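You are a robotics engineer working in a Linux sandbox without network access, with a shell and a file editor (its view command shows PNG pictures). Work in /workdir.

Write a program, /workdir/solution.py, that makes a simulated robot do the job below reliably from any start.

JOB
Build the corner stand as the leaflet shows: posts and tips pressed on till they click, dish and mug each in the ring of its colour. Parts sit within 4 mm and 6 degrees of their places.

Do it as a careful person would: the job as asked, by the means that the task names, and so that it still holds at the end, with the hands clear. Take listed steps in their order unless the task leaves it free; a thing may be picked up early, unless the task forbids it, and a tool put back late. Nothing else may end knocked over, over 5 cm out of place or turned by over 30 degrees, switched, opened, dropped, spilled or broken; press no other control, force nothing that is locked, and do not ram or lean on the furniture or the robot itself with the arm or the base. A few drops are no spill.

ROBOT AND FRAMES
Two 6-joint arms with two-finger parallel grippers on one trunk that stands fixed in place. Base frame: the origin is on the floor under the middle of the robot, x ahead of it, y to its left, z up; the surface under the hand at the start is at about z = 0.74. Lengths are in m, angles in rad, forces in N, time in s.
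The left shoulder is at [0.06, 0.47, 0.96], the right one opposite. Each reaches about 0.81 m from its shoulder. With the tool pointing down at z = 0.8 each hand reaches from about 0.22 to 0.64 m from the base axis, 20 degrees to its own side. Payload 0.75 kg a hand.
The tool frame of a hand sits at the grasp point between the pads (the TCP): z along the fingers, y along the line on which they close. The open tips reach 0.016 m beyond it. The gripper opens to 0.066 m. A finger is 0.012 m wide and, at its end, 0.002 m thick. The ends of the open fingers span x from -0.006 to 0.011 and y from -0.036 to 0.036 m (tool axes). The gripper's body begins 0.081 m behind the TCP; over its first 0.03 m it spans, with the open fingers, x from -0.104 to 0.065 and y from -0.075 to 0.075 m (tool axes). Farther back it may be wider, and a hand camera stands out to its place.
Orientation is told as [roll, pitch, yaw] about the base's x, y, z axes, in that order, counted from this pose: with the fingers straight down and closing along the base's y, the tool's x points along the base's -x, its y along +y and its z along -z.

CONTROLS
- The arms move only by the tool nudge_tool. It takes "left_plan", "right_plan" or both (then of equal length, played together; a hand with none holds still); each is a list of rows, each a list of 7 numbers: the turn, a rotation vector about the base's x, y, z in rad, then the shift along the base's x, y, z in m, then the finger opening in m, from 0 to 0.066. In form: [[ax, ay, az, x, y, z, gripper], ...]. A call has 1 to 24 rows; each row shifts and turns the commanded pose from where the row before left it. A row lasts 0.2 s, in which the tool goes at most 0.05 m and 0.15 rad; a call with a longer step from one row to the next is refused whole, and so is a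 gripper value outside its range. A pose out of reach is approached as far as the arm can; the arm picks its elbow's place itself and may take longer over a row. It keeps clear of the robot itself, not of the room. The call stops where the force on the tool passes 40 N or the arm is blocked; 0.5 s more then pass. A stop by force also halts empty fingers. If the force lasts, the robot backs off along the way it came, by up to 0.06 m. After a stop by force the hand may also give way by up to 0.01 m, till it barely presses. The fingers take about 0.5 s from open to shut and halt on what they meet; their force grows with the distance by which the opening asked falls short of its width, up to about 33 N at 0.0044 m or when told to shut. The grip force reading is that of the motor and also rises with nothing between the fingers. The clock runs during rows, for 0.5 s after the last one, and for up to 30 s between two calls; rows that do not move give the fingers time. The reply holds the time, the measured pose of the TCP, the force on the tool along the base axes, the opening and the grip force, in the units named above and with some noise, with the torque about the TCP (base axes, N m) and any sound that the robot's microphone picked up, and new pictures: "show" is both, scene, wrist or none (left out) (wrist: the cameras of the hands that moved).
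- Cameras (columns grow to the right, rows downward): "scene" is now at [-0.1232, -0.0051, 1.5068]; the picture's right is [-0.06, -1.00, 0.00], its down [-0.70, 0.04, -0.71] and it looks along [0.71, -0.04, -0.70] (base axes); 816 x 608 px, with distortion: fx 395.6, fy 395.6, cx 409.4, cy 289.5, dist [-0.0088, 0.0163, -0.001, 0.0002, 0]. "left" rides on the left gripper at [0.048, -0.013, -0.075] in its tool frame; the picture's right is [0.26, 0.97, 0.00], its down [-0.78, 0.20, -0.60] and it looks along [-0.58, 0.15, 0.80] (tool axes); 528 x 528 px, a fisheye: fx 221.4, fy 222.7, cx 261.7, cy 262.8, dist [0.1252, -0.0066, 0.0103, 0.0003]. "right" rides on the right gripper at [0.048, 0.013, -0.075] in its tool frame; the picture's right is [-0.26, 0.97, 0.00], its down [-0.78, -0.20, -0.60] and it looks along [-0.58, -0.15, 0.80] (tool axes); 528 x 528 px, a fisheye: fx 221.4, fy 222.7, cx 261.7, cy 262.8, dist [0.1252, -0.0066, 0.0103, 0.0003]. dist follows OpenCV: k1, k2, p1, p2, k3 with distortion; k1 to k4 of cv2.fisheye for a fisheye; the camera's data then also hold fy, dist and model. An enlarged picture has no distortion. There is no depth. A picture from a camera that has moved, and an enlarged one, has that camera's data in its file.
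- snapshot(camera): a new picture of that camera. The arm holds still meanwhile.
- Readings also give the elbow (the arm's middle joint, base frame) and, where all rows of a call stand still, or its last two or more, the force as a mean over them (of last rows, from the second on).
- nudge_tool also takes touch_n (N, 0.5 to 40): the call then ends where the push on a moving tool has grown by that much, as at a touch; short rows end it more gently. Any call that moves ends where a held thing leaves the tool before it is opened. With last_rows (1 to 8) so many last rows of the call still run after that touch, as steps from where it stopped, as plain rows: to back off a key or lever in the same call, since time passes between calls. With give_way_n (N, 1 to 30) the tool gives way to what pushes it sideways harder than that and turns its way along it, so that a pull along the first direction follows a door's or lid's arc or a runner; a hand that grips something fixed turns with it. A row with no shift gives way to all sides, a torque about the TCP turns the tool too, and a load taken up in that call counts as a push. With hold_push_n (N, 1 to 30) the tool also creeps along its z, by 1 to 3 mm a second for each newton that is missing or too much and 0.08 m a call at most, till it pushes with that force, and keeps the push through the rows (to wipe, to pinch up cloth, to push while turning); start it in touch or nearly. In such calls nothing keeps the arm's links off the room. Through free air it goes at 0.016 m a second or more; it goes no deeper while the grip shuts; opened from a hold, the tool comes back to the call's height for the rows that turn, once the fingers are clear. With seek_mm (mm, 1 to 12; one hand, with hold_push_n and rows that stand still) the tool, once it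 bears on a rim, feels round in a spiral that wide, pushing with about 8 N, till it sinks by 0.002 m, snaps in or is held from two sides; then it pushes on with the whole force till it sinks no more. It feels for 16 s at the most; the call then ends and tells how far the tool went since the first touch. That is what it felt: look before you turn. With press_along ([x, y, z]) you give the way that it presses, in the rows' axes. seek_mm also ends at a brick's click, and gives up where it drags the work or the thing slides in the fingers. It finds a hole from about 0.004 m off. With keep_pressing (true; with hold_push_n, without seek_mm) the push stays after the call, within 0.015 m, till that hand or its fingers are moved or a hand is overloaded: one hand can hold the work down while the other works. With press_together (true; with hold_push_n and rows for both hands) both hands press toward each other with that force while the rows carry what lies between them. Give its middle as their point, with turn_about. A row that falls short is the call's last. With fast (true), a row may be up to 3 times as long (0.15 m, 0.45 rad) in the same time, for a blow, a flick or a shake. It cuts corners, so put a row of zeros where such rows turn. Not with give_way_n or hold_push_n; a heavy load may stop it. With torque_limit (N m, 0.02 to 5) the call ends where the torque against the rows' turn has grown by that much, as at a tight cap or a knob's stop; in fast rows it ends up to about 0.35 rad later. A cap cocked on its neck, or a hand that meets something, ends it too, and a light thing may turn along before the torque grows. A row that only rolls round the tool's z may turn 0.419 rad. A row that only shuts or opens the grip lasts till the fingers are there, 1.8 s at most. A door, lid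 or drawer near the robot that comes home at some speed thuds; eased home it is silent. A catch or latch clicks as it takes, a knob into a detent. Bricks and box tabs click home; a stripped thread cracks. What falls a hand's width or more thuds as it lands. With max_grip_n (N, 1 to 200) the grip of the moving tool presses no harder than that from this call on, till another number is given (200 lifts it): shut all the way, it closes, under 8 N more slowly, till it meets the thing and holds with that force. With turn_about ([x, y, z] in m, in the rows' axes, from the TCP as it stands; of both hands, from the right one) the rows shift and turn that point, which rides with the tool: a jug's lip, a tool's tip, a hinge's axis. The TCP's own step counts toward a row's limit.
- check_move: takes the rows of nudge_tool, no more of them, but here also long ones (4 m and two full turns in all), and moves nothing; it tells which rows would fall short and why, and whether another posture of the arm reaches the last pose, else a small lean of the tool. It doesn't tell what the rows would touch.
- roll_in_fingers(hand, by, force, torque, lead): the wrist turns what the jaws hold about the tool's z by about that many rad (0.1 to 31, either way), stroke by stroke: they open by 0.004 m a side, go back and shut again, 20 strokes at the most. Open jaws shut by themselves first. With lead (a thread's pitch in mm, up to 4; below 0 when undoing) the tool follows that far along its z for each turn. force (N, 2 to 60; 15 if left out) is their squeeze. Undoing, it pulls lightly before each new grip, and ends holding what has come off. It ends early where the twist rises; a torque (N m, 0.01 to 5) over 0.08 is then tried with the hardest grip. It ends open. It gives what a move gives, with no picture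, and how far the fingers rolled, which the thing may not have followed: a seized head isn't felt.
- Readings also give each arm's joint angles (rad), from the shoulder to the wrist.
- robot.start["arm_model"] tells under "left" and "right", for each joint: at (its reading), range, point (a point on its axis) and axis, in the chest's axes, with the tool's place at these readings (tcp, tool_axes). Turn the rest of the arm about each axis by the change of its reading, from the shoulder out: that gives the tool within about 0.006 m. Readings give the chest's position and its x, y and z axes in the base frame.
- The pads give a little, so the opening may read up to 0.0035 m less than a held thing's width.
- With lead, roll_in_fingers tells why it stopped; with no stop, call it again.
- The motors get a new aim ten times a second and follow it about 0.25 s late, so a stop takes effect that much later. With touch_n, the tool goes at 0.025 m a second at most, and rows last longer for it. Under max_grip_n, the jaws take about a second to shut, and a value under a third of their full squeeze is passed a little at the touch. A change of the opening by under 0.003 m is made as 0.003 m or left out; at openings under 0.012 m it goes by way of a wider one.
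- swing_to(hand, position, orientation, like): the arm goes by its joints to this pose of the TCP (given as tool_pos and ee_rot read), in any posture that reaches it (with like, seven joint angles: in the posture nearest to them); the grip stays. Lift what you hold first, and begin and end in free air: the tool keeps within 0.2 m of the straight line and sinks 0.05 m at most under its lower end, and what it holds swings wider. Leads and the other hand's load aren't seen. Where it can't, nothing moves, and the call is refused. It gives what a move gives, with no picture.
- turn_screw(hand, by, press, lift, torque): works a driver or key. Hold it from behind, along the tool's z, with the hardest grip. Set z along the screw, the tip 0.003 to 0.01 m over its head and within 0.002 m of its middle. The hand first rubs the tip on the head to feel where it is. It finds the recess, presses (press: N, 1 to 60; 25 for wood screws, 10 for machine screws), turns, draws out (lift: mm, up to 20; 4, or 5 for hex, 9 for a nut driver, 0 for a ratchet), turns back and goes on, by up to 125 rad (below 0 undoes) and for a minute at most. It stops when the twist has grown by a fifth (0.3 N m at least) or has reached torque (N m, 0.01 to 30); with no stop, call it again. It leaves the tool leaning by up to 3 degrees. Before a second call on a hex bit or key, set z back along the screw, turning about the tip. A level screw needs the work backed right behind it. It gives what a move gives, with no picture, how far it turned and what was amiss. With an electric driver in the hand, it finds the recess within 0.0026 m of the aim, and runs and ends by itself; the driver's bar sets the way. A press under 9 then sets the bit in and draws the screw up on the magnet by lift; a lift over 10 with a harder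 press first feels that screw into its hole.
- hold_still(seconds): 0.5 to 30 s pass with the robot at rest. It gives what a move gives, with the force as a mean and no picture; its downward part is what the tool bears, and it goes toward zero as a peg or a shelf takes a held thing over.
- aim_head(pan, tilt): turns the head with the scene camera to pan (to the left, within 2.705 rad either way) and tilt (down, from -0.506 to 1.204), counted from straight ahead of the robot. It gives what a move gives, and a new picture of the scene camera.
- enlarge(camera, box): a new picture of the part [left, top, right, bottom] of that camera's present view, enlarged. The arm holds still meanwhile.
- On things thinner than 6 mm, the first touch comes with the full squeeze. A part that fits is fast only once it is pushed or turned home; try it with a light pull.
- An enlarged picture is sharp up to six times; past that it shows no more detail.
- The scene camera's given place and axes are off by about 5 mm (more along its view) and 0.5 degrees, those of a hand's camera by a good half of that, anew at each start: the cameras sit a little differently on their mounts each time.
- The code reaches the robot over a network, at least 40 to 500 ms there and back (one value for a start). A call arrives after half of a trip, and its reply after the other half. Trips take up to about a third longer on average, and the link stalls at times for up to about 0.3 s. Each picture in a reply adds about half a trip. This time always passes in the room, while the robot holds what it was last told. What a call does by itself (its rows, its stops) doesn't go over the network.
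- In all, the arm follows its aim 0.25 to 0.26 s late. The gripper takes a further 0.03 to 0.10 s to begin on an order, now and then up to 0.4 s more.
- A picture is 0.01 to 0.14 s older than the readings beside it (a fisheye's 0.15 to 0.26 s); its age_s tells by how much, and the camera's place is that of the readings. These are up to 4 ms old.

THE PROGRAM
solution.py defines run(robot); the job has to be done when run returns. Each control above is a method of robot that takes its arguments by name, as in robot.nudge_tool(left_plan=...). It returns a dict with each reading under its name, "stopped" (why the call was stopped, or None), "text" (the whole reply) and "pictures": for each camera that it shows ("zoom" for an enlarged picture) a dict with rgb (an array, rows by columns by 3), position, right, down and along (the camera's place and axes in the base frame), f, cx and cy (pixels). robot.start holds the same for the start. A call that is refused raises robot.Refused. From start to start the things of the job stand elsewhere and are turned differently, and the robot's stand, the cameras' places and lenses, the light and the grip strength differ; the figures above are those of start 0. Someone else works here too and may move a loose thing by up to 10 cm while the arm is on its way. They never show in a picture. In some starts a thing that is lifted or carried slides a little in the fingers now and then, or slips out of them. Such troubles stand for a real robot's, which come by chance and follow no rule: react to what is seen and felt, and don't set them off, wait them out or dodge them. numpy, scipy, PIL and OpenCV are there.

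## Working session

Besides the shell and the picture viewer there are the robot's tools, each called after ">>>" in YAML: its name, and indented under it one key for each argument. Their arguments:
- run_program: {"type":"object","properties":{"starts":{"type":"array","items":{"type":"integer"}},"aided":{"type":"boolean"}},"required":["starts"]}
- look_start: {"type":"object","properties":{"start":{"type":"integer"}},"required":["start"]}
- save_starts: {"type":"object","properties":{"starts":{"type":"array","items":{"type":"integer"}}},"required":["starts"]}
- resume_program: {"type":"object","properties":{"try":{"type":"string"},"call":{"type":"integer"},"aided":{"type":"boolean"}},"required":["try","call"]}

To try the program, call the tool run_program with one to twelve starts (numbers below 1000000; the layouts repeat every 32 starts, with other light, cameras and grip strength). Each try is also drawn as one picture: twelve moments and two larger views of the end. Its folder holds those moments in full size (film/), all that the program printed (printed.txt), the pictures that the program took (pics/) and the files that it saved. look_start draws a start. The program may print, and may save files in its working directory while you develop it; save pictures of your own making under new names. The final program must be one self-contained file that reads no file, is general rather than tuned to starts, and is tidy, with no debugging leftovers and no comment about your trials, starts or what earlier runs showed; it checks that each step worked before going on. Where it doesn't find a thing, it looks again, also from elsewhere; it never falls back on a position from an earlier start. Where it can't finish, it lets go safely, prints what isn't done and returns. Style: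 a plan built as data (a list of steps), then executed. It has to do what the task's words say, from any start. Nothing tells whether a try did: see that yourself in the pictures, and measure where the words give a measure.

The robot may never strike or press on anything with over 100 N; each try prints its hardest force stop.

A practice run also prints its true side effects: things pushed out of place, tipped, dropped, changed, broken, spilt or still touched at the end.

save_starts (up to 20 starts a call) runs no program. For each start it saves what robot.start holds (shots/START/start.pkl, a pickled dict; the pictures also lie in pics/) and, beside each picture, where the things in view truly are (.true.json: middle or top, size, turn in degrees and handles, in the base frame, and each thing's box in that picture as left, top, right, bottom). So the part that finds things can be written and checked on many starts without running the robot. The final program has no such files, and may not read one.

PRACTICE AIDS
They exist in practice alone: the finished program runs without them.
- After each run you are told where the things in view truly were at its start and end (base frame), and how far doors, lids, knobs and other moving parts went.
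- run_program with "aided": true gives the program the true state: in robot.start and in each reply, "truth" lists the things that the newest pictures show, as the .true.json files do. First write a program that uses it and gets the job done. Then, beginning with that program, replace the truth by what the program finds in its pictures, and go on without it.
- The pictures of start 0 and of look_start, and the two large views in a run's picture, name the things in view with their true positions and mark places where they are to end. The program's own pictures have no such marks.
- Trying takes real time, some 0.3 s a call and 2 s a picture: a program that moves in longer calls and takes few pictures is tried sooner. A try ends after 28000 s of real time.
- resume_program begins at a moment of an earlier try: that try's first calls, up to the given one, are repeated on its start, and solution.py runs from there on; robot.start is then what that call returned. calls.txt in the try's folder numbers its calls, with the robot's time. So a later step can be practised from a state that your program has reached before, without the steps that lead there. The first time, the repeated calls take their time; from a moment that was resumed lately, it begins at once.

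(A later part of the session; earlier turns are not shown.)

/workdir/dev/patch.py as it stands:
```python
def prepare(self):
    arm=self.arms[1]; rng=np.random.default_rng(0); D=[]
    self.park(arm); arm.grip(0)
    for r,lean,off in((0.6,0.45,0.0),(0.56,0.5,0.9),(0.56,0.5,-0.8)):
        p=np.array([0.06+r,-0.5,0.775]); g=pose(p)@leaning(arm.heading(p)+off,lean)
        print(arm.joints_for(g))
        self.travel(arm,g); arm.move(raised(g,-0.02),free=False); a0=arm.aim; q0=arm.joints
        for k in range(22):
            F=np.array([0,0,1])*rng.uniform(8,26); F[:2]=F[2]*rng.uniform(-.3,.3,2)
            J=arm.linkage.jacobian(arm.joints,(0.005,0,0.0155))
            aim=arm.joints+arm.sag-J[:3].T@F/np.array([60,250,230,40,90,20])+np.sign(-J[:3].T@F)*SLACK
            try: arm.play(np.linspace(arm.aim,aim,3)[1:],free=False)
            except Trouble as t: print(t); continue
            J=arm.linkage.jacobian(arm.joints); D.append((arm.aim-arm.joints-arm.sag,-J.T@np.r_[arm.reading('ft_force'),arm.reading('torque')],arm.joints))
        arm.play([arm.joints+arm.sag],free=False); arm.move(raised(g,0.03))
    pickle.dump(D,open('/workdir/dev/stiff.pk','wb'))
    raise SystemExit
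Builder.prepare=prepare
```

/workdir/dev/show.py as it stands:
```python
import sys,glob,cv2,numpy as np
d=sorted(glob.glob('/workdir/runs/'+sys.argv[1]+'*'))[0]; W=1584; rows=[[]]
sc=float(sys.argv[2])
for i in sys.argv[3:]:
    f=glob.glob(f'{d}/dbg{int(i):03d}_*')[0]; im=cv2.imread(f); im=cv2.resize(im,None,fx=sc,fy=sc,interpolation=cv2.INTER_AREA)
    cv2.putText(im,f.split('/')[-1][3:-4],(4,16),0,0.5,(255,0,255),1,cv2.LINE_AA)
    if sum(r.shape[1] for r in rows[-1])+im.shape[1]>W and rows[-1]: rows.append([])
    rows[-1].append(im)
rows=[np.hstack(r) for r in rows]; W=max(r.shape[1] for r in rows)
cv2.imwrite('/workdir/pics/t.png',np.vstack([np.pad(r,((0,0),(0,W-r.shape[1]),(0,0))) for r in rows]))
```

>>> run_program:
  starts: [2,30,31,4]
  aided: true

```text
start 2: the program ran to its end; ended at 1572 s after 1175 calls; force stops 0; side effects: none; picture: runs/024_start2/film.png
truly, at the start (base frame, m): marble stand base middle [0.45, -0.008, 0.756], turned -94.0 degrees; soap shelf middle [0.341, 0.199, 0.759], turned -89.0 degrees; mug shelf middle [0.511, 0.202, 0.758], turned -89.0 degrees; round soap dish middle [0.545, -0.271, 0.757], turned -134.0 degrees; tooth mug middle [0.66, -0.342, 0.777], turned -160.0 degrees; bamboo post middle [0.462, -0.224, 0.792], turned -93.0 degrees; bamboo post middle [0.46, -0.279, 0.792], turned -93.0 degrees; bamboo post middle [0.457, -0.334, 0.792], turned -93.0 degrees; bamboo post middle [0.398, -0.221, 0.792], turned -93.0 degrees; bamboo post middle [0.395, -0.276, 0.792], turned -93.0 degrees; bamboo post middle [0.393, -0.331, 0.792], turned -93.0 degrees; post tip middle [0.395, -0.154, 0.749], turned -8.0 degrees; post tip middle [0.569, -0.139, 0.751], turned -107.0 degrees;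 post tip middle [0.288, -0.327, 0.756], turned 43.0 degrees; black post tray middle [0.425, -0.277, 0.747], turned -93.0 degrees; black shelf tray middle [0.426, 0.201, 0.745], turned -89.0 degrees
truly, at the end (base frame, m): marble stand base middle [0.45, -0.008, 0.756], turned -95.0 degrees; soap shelf middle [0.451, -0.008, 0.86], turned -95.0 degrees; mug shelf middle [0.313, 0.015, 0.753], turned -87.0 degrees; round soap dish middle [0.455, -0.002, 0.871], turned -78.0 degrees; tooth mug middle [0.66, -0.342, 0.777], turned -160.0 degrees; bamboo post middle [0.501, -0.065, 0.807], turned -113.0 degrees; bamboo post middle [0.401, 0.052, 0.807], turned -1.0 degrees; bamboo post middle [0.511, 0.044, 0.909], turned 35.0 degrees; bamboo post middle [0.502, -0.065, 0.909], turned -151.0 degrees; bamboo post middle [0.402, 0.052, 0.909], turned 68.0 degrees; post tip middle [0.395, -0.154, 0.749], turned -8.0 degrees; post tip middle [0.366, 0.074, 0.769], turned -160.0 degrees; post tip middle [0.599, -0.159, 0.751], turned -147.0 degrees; black post tray middle [0.424, -0.277, 0.747], turned -93.0 degrees
Trouble: the tip does not go down onto its seat
Trouble: the tip does not go down onto its seat
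Trouble: the tip does not go down onto its seat
Trouble: the tip does not go down onto its seat
Trouble: the tip does not go down onto its seat
Trouble: the right camera does not show the things near it where expected
Trouble: the right camera does not show the things near it where expected
Trouble: the right camera does not show the things near it where expected
Not done: tip on the mug shelf, tip on the mug shelf, mug on the mug shelf

start 30: the program ran to its end; ended at 1629 s after 888 calls; force stops 0; side effects: none; picture: runs/024_start30/film.png
truly, at the start (base frame, m): marble stand base middle [0.483, 0.147, 0.756], turned -96.0 degrees; soap shelf middle [0.398, 0.355, 0.759], turned -94.0 degrees; mug shelf middle [0.568, 0.344, 0.758], turned -94.0 degrees; round soap dish middle [0.593, -0.084, 0.757], turned -173.0 degrees; tooth mug middle [0.613, -0.153, 0.782], turned -90.0 degrees; bamboo post middle [0.53, -0.055, 0.792], turned -90.0 degrees; bamboo post middle [0.53, -0.11, 0.792], turned -90.0 degrees; bamboo post middle [0.53, -0.165, 0.792], turned -90.0 degrees; bamboo post middle [0.465, -0.055, 0.792], turned -90.0 degrees; bamboo post middle [0.465, -0.11, 0.792], turned -90.0 degrees; bamboo post middle [0.465, -0.165, 0.792], turned -90.0 degrees; post tip middle [0.357, -0.062, 0.756], turned 95.0 degrees; post tip middle [0.545, 0.009, 0.751], turned -166.0 degrees; post tip middle [0.485, 0.016, 0.749], turned 170.0 degrees; black post tray middle [0.495, -0.11, 0.747], turned -90.0 degrees; black shelf tray middle [0.483, 0.35, 0.745], turned -94.0 degrees
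truly, at the end (base frame, m): marble stand base middle [0.483, 0.146, 0.756], turned -96.0 degrees; soap shelf middle [0.482, 0.147, 0.86], turned -96.0 degrees; mug shelf middle [0.482, 0.147, 0.96], turned -96.0 degrees; round soap dish middle [0.49, 0.152, 0.871], turned 139.0 degrees; tooth mug middle [0.489, 0.153, 0.999], turned -82.0 degrees; bamboo post middle [0.533, 0.088, 0.807], turned -34.0 degrees; bamboo post middle [0.532, 0.088, 0.909], turned -139.0 degrees; bamboo post middle [0.436, 0.208, 0.807], turned 170.0 degrees; bamboo post middle [0.436, 0.208, 0.909], turned 179.0 degrees; post tip middle [0.543, 0.197, 0.976], turned 116.0 degrees; post tip middle [0.531, 0.089, 0.976], turned -128.0 degrees; post tip middle [0.435, 0.209, 0.976], turned -128.0 degrees; black shelf tray middle [0.483, 0.35, 0.745], turned -94.0 degrees
/workdir/dev/runner.py:46: RuntimeWarning: invalid value encountered in arccos
  r=a[1]; g=inv(r.part.pose)@r.tool; say('ROUTE',r.part.kind+'(aside)'*bool(r.ghosts),'on the x',r.arm.name,'cost %.1f lean %.2f w%.0f'%(r.cost,np.arccos(-g[2,2]),r.width*1e3),r.part.place.round(3),r.arm.joints_for(r.tool).round(2))
Trouble: the right camera does not show the things near it where expected
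Trouble: the tip lies another way round
Trouble: the tip lies another way round
The stand is built.

start 31: the program ran to its end; ended at 885 s after 481 calls; force stops 0; side effects: none; picture: runs/024_start31/film.png
truly, at the start (base frame, m): marble stand base middle [0.423, 0.069, 0.756], turned -113.0 degrees; soap shelf middle [0.348, 0.308, 0.759], turned -89.0 degrees; mug shelf middle [0.518, 0.312, 0.758], turned -89.0 degrees; round soap dish middle [0.675, -0.224, 0.752], turned 143.0 degrees; tooth mug middle [0.563, -0.203, 0.782], turned -90.0 degrees; bamboo post middle [0.48, -0.105, 0.792], turned -90.0 degrees; bamboo post middle [0.48, -0.16, 0.792], turned -90.0 degrees; bamboo post middle [0.48, -0.215, 0.792], turned -90.0 degrees; bamboo post middle [0.415, -0.105, 0.792], turned -90.0 degrees; bamboo post middle [0.415, -0.16, 0.792], turned -90.0 degrees; bamboo post middle [0.415, -0.215, 0.792], turned -90.0 degrees; post tip middle [0.443, -0.036, 0.749], turned -177.0 degrees; post tip middle [0.299, -0.132, 0.756], turned 149.0 degrees; post tip middle [0.372, -0.118, 0.756], turned 139.0 degrees; black post tray middle [0.445, -0.16, 0.747], turned -90.0 degrees; black shelf tray middle [0.433, 0.31, 0.745], turned -89.0 degrees
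truly, at the end (base frame, m): marble stand base middle [0.423, 0.069, 0.756], turned -114.0 degrees; soap shelf middle [0.423, 0.068, 0.86], turned -113.0 degrees; mug shelf middle [0.518, 0.312, 0.758], turned -89.0 degrees; round soap dish middle [0.431, 0.072, 0.871], turned -172.0 degrees; tooth mug middle [0.563, -0.203, 0.782], turned -90.0 degrees; bamboo post middle [0.453, -0.002, 0.807], turned -53.0 degrees; bamboo post middle [0.497, 0.098, 0.807], turned -174.0 degrees; bamboo post middle [0.465, -0.522, 0.749], turned -100.0 degrees; bamboo post middle [0.497, 0.098, 0.909], turned -106.0 degrees; bamboo post middle [0.454, -0.002, 0.909], turned -128.0 degrees; bamboo post middle [0.397, 0.141, 0.807], turned -166.0 degrees; post tip middle [0.443, -0.036, 0.749], turned -177.0 degrees; post tip middle [0.299, -0.132, 0.756], turned 149.0 degrees; post tip middle [0.372, -0.118, 0.756], turned 139.0 degrees; black shelf tray middle [0.433, 0.31, 0.745], turned -89.0 degrees
Trouble: the right camera does not show the tip where expected
Trouble: the right arm stopped: stopped in row 10 (right hand): the held thing left the tool; the commanded pose is now the measured one
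Trouble: the left camera does not show the post where expected
Trouble: no arm can take a post to its seat
Trouble: no arm can take a post to its seat
Trouble: no arm can take a post to its seat
Trouble: no arm can take a post to its seat
Trouble: the left arm stopped: left hand out of reach, approached as far as the arm can
Trouble: the left arm stopped: left hand out of reach, approached as far as the arm can
Trouble: no arm can take a post to its seat
Trouble: no arm can take a post to its seat
Trouble: the left arm stopped: left hand out of reach, approached as far as the arm can
Trouble: no arm can take a post to its seat
Not done: post on the soap shelf, mug shelf on the soap shelf, tip on the mug shelf, tip on the mug shelf, tip on the mug shelf, mug on the mug shelf

start 4: the program ran to its end; ended at 1326 s after 759 calls; force stops 0; side effects: none; picture: runs/024_start4/film.png
truly, at the start (base frame, m): marble stand base middle [0.448, 0.189, 0.756], turned -88.0 degrees; soap shelf middle [0.366, 0.397, 0.759], turned -90.0 degrees; mug shelf middle [0.536, 0.398, 0.758], turned -90.0 degrees; round soap dish middle [0.563, -0.017, 0.757], turned -90.0 degrees; tooth mug middle [0.563, -0.103, 0.782], turned -90.0 degrees; bamboo post middle [0.48, -0.005, 0.792], turned -90.0 degrees; bamboo post middle [0.48, -0.06, 0.792], turned -90.0 degrees; bamboo post middle [0.48, -0.115, 0.792], turned -90.0 degrees; bamboo post middle [0.415, -0.005, 0.792], turned -90.0 degrees; bamboo post middle [0.415, -0.06, 0.792], turned -90.0 degrees; bamboo post middle [0.415, -0.115, 0.792], turned -90.0 degrees; post tip middle [0.3, 0.054, 0.751], turned -54.0 degrees; post tip middle [0.482, 0.062, 0.751], turned 176.0 degrees; post tip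 middle [0.319, 0.004, 0.756], turned -92.0 degrees; black post tray middle [0.445, -0.06, 0.747], turned -90.0 degrees; black shelf tray middle [0.451, 0.397, 0.745], turned -90.0 degrees
truly, at the end (base frame, m): marble stand base middle [0.448, 0.189, 0.756], turned -88.0 degrees; soap shelf middle [0.448, 0.188, 0.86], turned -88.0 degrees; mug shelf middle [0.455, 0.196, 0.96], turned -80.0 degrees; round soap dish middle [0.455, 0.194, 0.871], turned 20.0 degrees; tooth mug middle [0.563, -0.103, 0.782], turned -90.0 degrees; bamboo post middle [0.392, 0.243, 0.807], turned 71.0 degrees; bamboo post middle [0.393, 0.242, 0.909], turned 46.0 degrees; bamboo post middle [0.506, 0.138, 0.807], turned -62.0 degrees; bamboo post middle [0.506, 0.138, 0.909], turned -50.0 degrees; post tip middle [0.3, 0.054, 0.751], turned -54.0 degrees; post tip middle [0.316, -0.117, 0.756], turned 101.0 degrees; post tip middle [0.5, 0.261, 0.976], turned -35.0 degrees; black shelf tray middle [0.451, 0.398, 0.745], turned -90.0 degrees
Trouble: the soap shelf does not go down onto its seat
/workdir/dev/runner.py:46: RuntimeWarning: invalid value encountered in arccos
  r=a[1]; g=inv(r.part.pose)@r.tool; say('ROUTE',r.part.kind+'(aside)'*bool(r.ghosts),'on the x',r.arm.name,'cost %.1f lean %.2f w%.0f'%(r.cost,np.arccos(-g[2,2]),r.width*1e3),r.part.place.round(3),r.arm.joints_for(r.tool).round(2))
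Trouble: the left camera does not show the mug shelf where expected
Trouble: the left camera does not show the things near it where expected
Trouble: the left camera does not show the things near it where expected
Trouble: the left camera does not show the things near it where expected
Trouble: the left camera does not show the mug shelf where expected
Trouble: the left camera does not show the things near it where expected
Trouble: the left camera does not show the things near it where expected
Trouble: the left camera does not show the things near it where expected
Not done: tip on the mug shelf, tip on the mug shelf, mug on the mug shelf
```

```bash
cd /workdir && dev/brief.sh 024 | cut -c1-260
```

```text
== /workdir/runs/024_start2
31 t134 #4 post r c1.4 l0.70 | seat | d(0.4,2.2) | snap@8.0  minq 0.73/0.56 n6
70 t196 #10 post r c0.6 l0.30 | seat | d(0.4,1.3) | snap@8.0  minq 0.76/0.61 n6
107 t255 #16 post r c0.6 l0.40 | seat | d(4.1,13.1) | d(0.2,2.4) | d(0.5,2.1) | d(0.4,2.7) | d(0.2,2.1) | snap@16.0  minq 0.82/0.73 n12
199 t384 #28 soap shelf l c0.9 l0.20 | seat | d(0.9,8.7) | d(2.0,4.9) | d(1.3,2.8)  minq 0.85/0.94 n10
258 t481 #38 dish r c0.4 l0.40 | seat | d(0.6,0.1) | d(1.8,0.7)  minq 0.88/0.54 n7
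297 t547 #45 post r c1.3 l0.80 | seat | d(0.1,1.1) | snap@10.5  minq 0.73/0.60 n6
340 t624 #51 post r c0.7 l0.40 | seat | d(0.5,0.3) | d(0.3,0.4) | d(1.7,-0.) | snap@20.0  minq 0.77/0.64 n8
398 t729 #59 post r c0.9 l0.60 | seat | d(1.2,5.9) | d(0.8,0.6) | d(0.7,1.1) | snap@16.0  minq 0.76/0.51 n8
460 t847 #67 mug shelf l c0.7 l0.30 | seat | d(1.4,3.7) | d(1.5,0.8)  minq 0.85/0.64 n7
501 t929 #74 tip r c4.6 l0.90 | seat | d(2.7,5.1) | d(1.1,3.4) | d(1.8,0.5) | snap@8.0  minq 0.62/0.35 n8
560 t1056 #82 tip r c2.1 l0.50 | seat | d(0.9,6.7) | d(0.7,6.2) | d(0.6,6.4) | d(0.9,7.2) | d(0.4,7.1) | **658 #100 PRINT Trouble: the tip does not go down onto its seat  minq 0.78/0.59 n18
seat | d(0.3,7.3) | d(0.4,6.6) | d(0.5,6.9) | d(0.3,7.) | d(0.4,6.6) | **750 #116 PRINT Trouble: the tip does not go down onto its seat  minq 0.78/0.64 n16
seat | d(0.4,7.) | d(0.3,8.) | d(2.4,7.5) | d(0.5,7.9) | d(0.2,7.7) | **838 #132 PRINT Trouble: the tip does not go down onto its seat  minq 0.81/0.66 n16
stop  minq 0.60/0.89 n2
861 t1823 #134 tip r c2.0 l0.70 | seat | d(0.9,6.7) | d(1.1,6.9) | d(0.6,6.6) | d(1.0,6.5) | d(0.6,6.3) | **965 #152 PRINT Trouble: the tip does not go down onto its seat  minq 0.66/0.58 n18
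seat | d(0.4,6.8) | d(0.4,6.9) | d(0.7,7.4) | d(1.0,7.5) | d(0.5,7.) | **1052 #168 PRINT Trouble: the tip does not go down onto its seat  minq 0.73/0.61 n16
seat | d(2.4,5.4) | d(7.4,4.2) | **1093 #174 PRINT Trouble: the right camera does not show the things near it where expected  minq 0.26/0.49 n6
stop  minq 0.50/0.52 n2
1114 t2440 #176 tip r c1.8 l0.60 | seat | **1129 #179 PRINT Trouble: the right camera does not show the things near it where expected  minq 0.26/0.84 n3
seat | **1142 #180 PRINT Trouble: the right camera does not show the things near it where expected  minq 0.26/0.85 n1
stop | **1175 #182 PRINT Not done: tip on the mug shelf, tip on the mug shelf, mug on the mug shelf  minq 0.64/0.73 n2
**1175 #182 end
== /workdir/runs/024_start30
30 t141 #4 tip(aside) l c6.9 l0.60 | stop  minq 0.78/0.74 n4
58 t202 #8 tip(aside) l c8.5 l1.00 | stop  minq 0.78/0.58 n4
91 t276 #12 post l c0.9 l0.60 | seat | d(0.6,1.8) | snap@13.0  minq 0.77/0.68 n6
133 t350 #18 post l c2.1 l0.70 | seat | d(2.1,0.) | snap@10.5  minq 0.79/0.70 n6
172 t417 #24 post l c2.1 l0.70 | seat | d(0.5,2.6) | d(0.8,1.7) | d(0.7,2.1) | snap@16.0  minq 0.81/0.67 n8
== /workdir/runs/024_start31
30 t155 #4 post r c2.6 l0.80 | seat | **44 #7 PRINT Trouble: the right camera does not show the tip where expected  minq 0.78/0.74 n3
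seat | thud | **56 #7 STOPPED stopped in row 10 (right hand): the held thing left the tool; the commanded pose is now the measured one
**56 #7 PRINT Trouble: the right arm stopped: stopped in row 10 (right hand): the held thing left the tool; the commanded pose is now the measured one
67 t268 #7 post r c2.5 l0.80 | seat | d(0.4,2.4) | snap@5.5  minq 0.76/0.70 n6
107 t337 #13 post r c0.3 l0.40 | seat | d(0.2,2.1) | snap@10.5  minq 0.84/0.78 n6
144 t395 #19 post r c1.8 l0.70 | seat | d(3.3,1.1) | snap@10.5  minq 0.77/0.69 n6
185 t471 #25 soap shelf l c0.3 l0.10 | **191 #26 PRINT Trouble: the left camera does not show the post where expected  minq 0.82/0.98 n1
201 t531 #26 soap shelf l c0.4 l0.10 | seat | d(1.0,4.) | d(1.1,3.)  minq 0.80/0.88 n7
235 t593 #33 dish r c1.2 l0.55 | seat | d(0.9,1.4) | d(0.6,0.7)  minq 0.79/0.72 n7
276 t669 #40 post l c1.6 l0.60 | seat | d(0.6,5.3) | snap@13.0  minq 0.84/0.69 n6
322 t756 #46 post r c0.6 l0.40 | seat | d(0.3,1.5) | d(0.5,1.1) | d(0.6,1.4) | snap@24.0 | **388 #54 PRINT Trouble: no arm can take a post to its seat  minq 0.82/0.70 n8
**398 #54 PRINT Trouble: no arm can take a post to its seat
**404 #54 PRINT Trouble: no arm can take a post to its seat
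**410 #54 PRINT Trouble: no arm can take a post to its seat
416 t966 #54 post l c2.4 l0.80 | **422 #55 PRINT Trouble: the left arm stopped: left hand out of reach, approached as far as the arm can  minq 0.76/0.38 n1
430 t992 #55 post l c6.6 l1.20 | **435 #56 PRINT Trouble: the left arm stopped: left hand out of reach, approached as far as the arm can  minq 0.81/0.38 n1
**443 #56 PRINT Trouble: no arm can take a post to its seat
**449 #56 PRINT Trouble: no arm can take a post to its seat
455 t1044 #56 post l c7.7 l1.20 | **461 #57 PRINT Trouble: the left arm stopped: left hand out of reach, approached as far as the arm can  minq 0.70/0.38 n1
**469 #57 PRINT Trouble: no arm can take a post to its seat
**481 #57 PRINT Not done: post on the soap shelf, mug shelf on the soap shelf, tip on the mug shelf, tip on the mug shelf, tip on the mug shelf, mug on the mug shelf
**481 #57 end
== /workdir/runs/024_start4
30 t142 #4 tip(aside) l c5.4 l0.30 | stop  minq 0.74/0.81 n4
58 t200 #8 post l c0.8 l0.40 | seat | d(1.2,1.9) | snap@15.5  minq 0.72/0.63 n6
97 t270 #14 post l c0.2 l0.30 | seat | d(0.4,2.8) | d(0.2,1.6) | snap@0  minq 0.66/0.62 n7
143 t349 #21 post l c1.7 l0.70 | seat | d(0.3,2.) | snap@15.5  minq 0.55/0.52 n6
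183 t417 #27 soap shelf l c0.2 l0.00 | seat | d(2.5,18.6) | d(4.8,15.5) | d(4.3,14.3) | d(3.2,14.) | d(7.1,17.) | **281 #45 PRINT Trouble: the soap shelf does not go down onto its seat  minq 0.61/0.80 n18
seat | d(0.8,1.3) | d(1.0,2.)  minq 0.71/0.88 n5
317 t685 #50 dish l c2.4 l0.65 | seat | d(1.2,1.1) | d(1.9,0.8)  minq 0.83/0.61 n7
358 t761 #57 post l c0.3 l0.50 | seat | d(0.4,0.9) | snap@10.5  minq 0.73/0.57 n6
393 t839 #63 post l c1.1 l0.70 | seat | d(1.3,-0.) | snap@8.0  minq 0.71/0.63 n6
430 t918 #69 post l c2.6 l0.80 | seat | d(0.9,0.8) | snap@10.5  minq 0.73/0.65 n6
468 t1008 #75 mug shelf l c0.2 l0.20 | seat | d(0.4,-0.7) | d(1.5,-1.3)  minq 0.76/0.83 n7Traceback (most recent call last):
  File "<stdin>", line 16, in <module>
TypeError: 'NoneType' object is not subscriptable
Traceback (most recent call last):
  File "<stdin>", line 16, in <module>
TypeError: 'NoneType' object is not subscriptable
```

```bash
cd /workdir && sed -i 's/q=re.search(r.q \\\[(\[-\\d. \]+)\\\].,r).group(1)/q=re.search(r"q \\[([^\\]]+)\\]",r).group(1)/; s/lean (\[\\d.\]+)/lean (\\S+)/' dev/brief.sh && sed -i 's/np.arccos(-g\[2,2\])/np.arccos(np.clip(-r.tool[2,2],-1,1))/' dev/runner.py; awk '$1>=560 && $1<=612' runs/024_start2/dev.log | sed 's/  */ /g' | cut -c1-150; echo; awk '$1>=1060 && $1<=1095' runs/024_start2/dev.log | sed 's/  */ /g' | cut -c1-150;  python3 dev/show.py 024_start2 0.65 87 88 173 174
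```

```text
560 1056 ROUTE tip on the x right cost 2.1 lean 0.50 w20 [ 0.292 -0.323 0.745] [ 0.29 -0.93 1.95 0.43 1. -2.67]
564 1064 look#83 q [0.9 0.87] hand [ 0.5 1.3 -1.1 -0. -0.1 -0.1] part [ 0.1 -0.3 0. ] err [ 0.8 0.5 -0. ] tilt 0
567 1067 look#84 q [0.91 0.86] hand [ 0.9 0.2 0.9 -0.2 0.1 0. ] part [0.1 0.1 0. ] err [ 0.8 0.5 -0. ] tilt 0
569 1069 grasp miss [-0.2 -0.8 0.9 -0.3 0.2 0.3]
571 1073 deliver seat [ 0.504 -0.064 0.964] gap 17.7 [ 0.68 -0.82 0.88 0.19 1.07 -0.35]
576 1086 look#85 q [0.78 0.92] hand [-1. -0.8 0.6 0.2 -0.5 -0. ] inhand [-0.6 -0.2 2.8 0. -0. 0.3] err [-2.6 -1. 0.5] tilt 1
580 1094 look#86 q [0.83 0.9 ] hand [ 0. 0. 0.1 0.1 -0.1 -0. ] inhand [ 0.1 -0. -0. 0.1 0.1 -0.1] err [-2.5 -0.5 0.5] tilt 1
584 1101 look#87 q [0.85 0.89] hand [-0.1 -0. 0. -0.1 -0. 0. ] inhand [ 0.1 0. -0.2 -0. 0.1 -0. ] err [-1.8 -1. -0.1] tilt 1
585 1105 hover [ 0.4 0.1 13.2 -0. 0.2 -0.3]
587 1111 press 1.5 [-0.1 -0.1 -0.1 -0. -0.1 -0. ] F [0.9 1.5 6.1]
590 1117 look#88 q [0.84 0.66] hand [ 0.1 -0.1 -0.5 0. 0. 0. ] inhand [ 0. -0.2 -0.1 0.3 -0. -0.1] err [-2.4 -1. -0.3] tilt 0
590 1117 down [ 0.8 0.4 6.7 0.5 -0.8 -0.6]
594 1126 look#89 q [0.84 0.91] hand [-0.1 -0.1 0.4 0. -0.1 -0.1] inhand [-0.1 0.1 0.2 -0.1 -0.1 0. ] err [-1.9 -0.8 0.5] tilt 1
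598 1134 look#90 q [0.85 0.78] hand [-0. 0. -0.2 -0. -0.1 0. ] inhand [ 0.2 -0. -0.2 0.1 0.2 -0. ] err [-2.2 -0.5 -0.5] tilt 1
601 1145 hover [-0.6 -0. 12.4 -0.3 0.5 0.2]
603 1150 press 1.5 [-0.1 0. 0.1 0. 0. 0. ] F [-0.3 0.3 4.6]
606 1156 look#91 q [0.83 0.65] hand [ 0. -0. -0. 0.1 0. -0. ] inhand [ 1.5 -0.8 -1.9 2. 8. -0.7] err [-1.9 -1.2 0.1] tilt 9
606 1156 down [ 0.6 0.4 6.2 -7.1 2.7 -0.2]
610 1166 look#92 q [0.82 0.89] hand [-0.1 -0.2 0.3 -0. -0.1 0.1] inhand [ 0. 0.1 -0. 0.4 0.3 -0.4] err [-2.3 -1.1 0.5] tilt 2

1060 2312 deliver seat [ 0.502 -0.066 0.964] gap 17.7 [ 0.88 -0.91 1.14 -0.63 0.84 1.07]
1065 2324 look#169 q [0.77 0.74] hand [-0.3 -1. -0.1 -0.1 0. 0.2] inhand [-2.7 -1.1 5.9 1.4 -0.9 -2.7] err [ 2.6 0.2 -0.5] tilt 7
1069 2331 look#170 q [0.8 0.63] hand [-0. -0.1 -0. -0. -0. -0. ] inhand [ 0.2 -0.2 -0.1 0.5 0.1 -0.5] err [ 3.2 0.6 -1.4] tilt 3
1073 2338 look#171 q [0.8 0.56] hand [-0.1 0. -0.2 -0.1 0. 0. ] inhand [ 0. 0. -0.2 0.1 0.1 -0.2] err [ 2.5 0.8 -1.2] tilt 3
1074 2344 hover [-0.3 0.3 12.5 -0. 0.3 0.1]
1076 2349 press 1.5 [ 0.2 0.2 -0.5 -0.1 -0.2 0.1] F [2.5 4.3 7.3]
1079 2355 look#172 q [0.8 0.56] hand [-0. -0.1 -0.1 -0. -0.1 -0. ] inhand [ 1.3 -0.6 -2. -0.7 7.4 -1.8] err [ 0.9 0.4 -0.6] tilt 10
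1079 2355 down [-1.9 -1.4 5.4 -1.6 6.5 2.5]
1080 2361 press 3.0 [ 0.4 0.6 -0.4 -0.2 -0. -0.4] F [1.4 4.1 7.9]
1081 2364 press 5.5 [-0.8 0.6 -1.5 -0.3 -0.2 0.1] F [1.7 4.2 9.2]
1082 2366 press 8.0 [-1.3 0.7 -2.4 -0. -0. 0. ] F [0.3 2.3 9.3]
1083 2368 press 10.5 [-1.6 0.8 -2.9 -0. -0. 0.2] F [ 0. 1. 12.]
1084 2371 press 13.0 [-1.9 0.9 -3.7 -0.1 0.1 0.3] F [-1.2 0.3 13.3]
1085 2373 press 15.5 [-2. 0.8 -3.9 -0.2 -0. 0.2] F [-1.8 0.6 16.5]
1086 2375 press 18.0 [-1.9 0.8 -3.9 -0.1 -0. 0.1] F [-1.1 -1.2 18.9]
1089 2380 look#173 q [0.86 0.49] hand [-0.1 -0.1 -0.4 -0.2 0. -0. ] inhand [-0.3 -0.2 -4.6 0.7 -3.7 -0.2] err [-3.4 -0.1 1.3] tilt 29
1089 2380 down [-7.3 -1.4 4.2 -0.4 -3.6 -0.5]
1093 2391 look#174 q [0.26 0.59] hand [-0.1 -0.2 2.1 0.3 -0.1 -0.1] inhand [-3.7 0.1 8.6 -0.1 -1.7 0.5] err [5.6 0.3 0.2] tilt 26
1093 2391 PRINT Trouble: the right camera does not show the things near it where expected
```

```bash
cd /workdir && ls && wc -l src/*.py && cat dev/cfg.json && cat dev/brief.sh
```

```text
dev
old
pics
runs
shots
solution.py
src
start0
   88 src/a_geom.py
  182 src/b_solids.py
  115 src/c_shapes.py
  294 src/d_vision.py
  239 src/e_arm.py
  279 src/f_scene.py
  229 src/g_routes.py
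  396 src/h_job.py
 1822 total
{"dump":1}
#!/bin/bash
# brief.sh RUNPREFIX : compact log
for d in /workdir/runs/$1*; do echo "== $d"; python3 - $d <<'PY'
import sys,re
last=''; out=[]; qs=[]
def flush():
    global qs
    if out: print(' | '.join(out)+('  minq %.2f/%.2f n%d'%(min(q[0] for q in qs),min(q[1] for q in qs),len(qs)) if qs else '')); out.clear()
    qs=[]
L=open(sys.argv[1]+'/dev.log').read().split('\n')
for i,l in enumerate(L):
    m=re.match(r'\s*(\d+)\s+(\d+)\s+(.*)',l)
    if not m:
        if l: flush(); print(l)
        continue
    n,t,r=m.groups(); r=re.sub(r'\s+',' ',r).replace('[ ','[')
    if r.startswith('look#'):
        q=re.search(r"q \[([^\]]+)\]",r).group(1).split(); qs.append([float(x) for x in q]); last=r.split()[0][4:]
    elif r.startswith('ROUTE'): flush(); m=re.match(r'ROUTE (.*) on the .* (left|right) cost ([\d.]+) lean (\S+)',r); out.append('%s t%s %s %s %s c%s l%s'%(n,t,last,*[g for g in (m[1],m[2][0],m[3],m[4])]))
    elif r.startswith('deliver'): out.append(r.split()[1])
    elif r.startswith('down'): v=re.search(r'\[([^\]]*)\]',r).group(1).split(); out.append('d(%.1f,%s)'%((float(v[0])**2+float(v[1])**2)**.5,v[2]))
    elif r.startswith('heard'):
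        nx=re.search(r'press ([\d.]+)',L[i+1]); out.append(r[6:]+('@'+nx[1] if nx else ''))
    elif r.startswith(('PRINT','STOPPED','Traceback','end','ASIDE')): out.append('**%s %s %s'%(n,last,r)); flush()
flush()
PY
done
```

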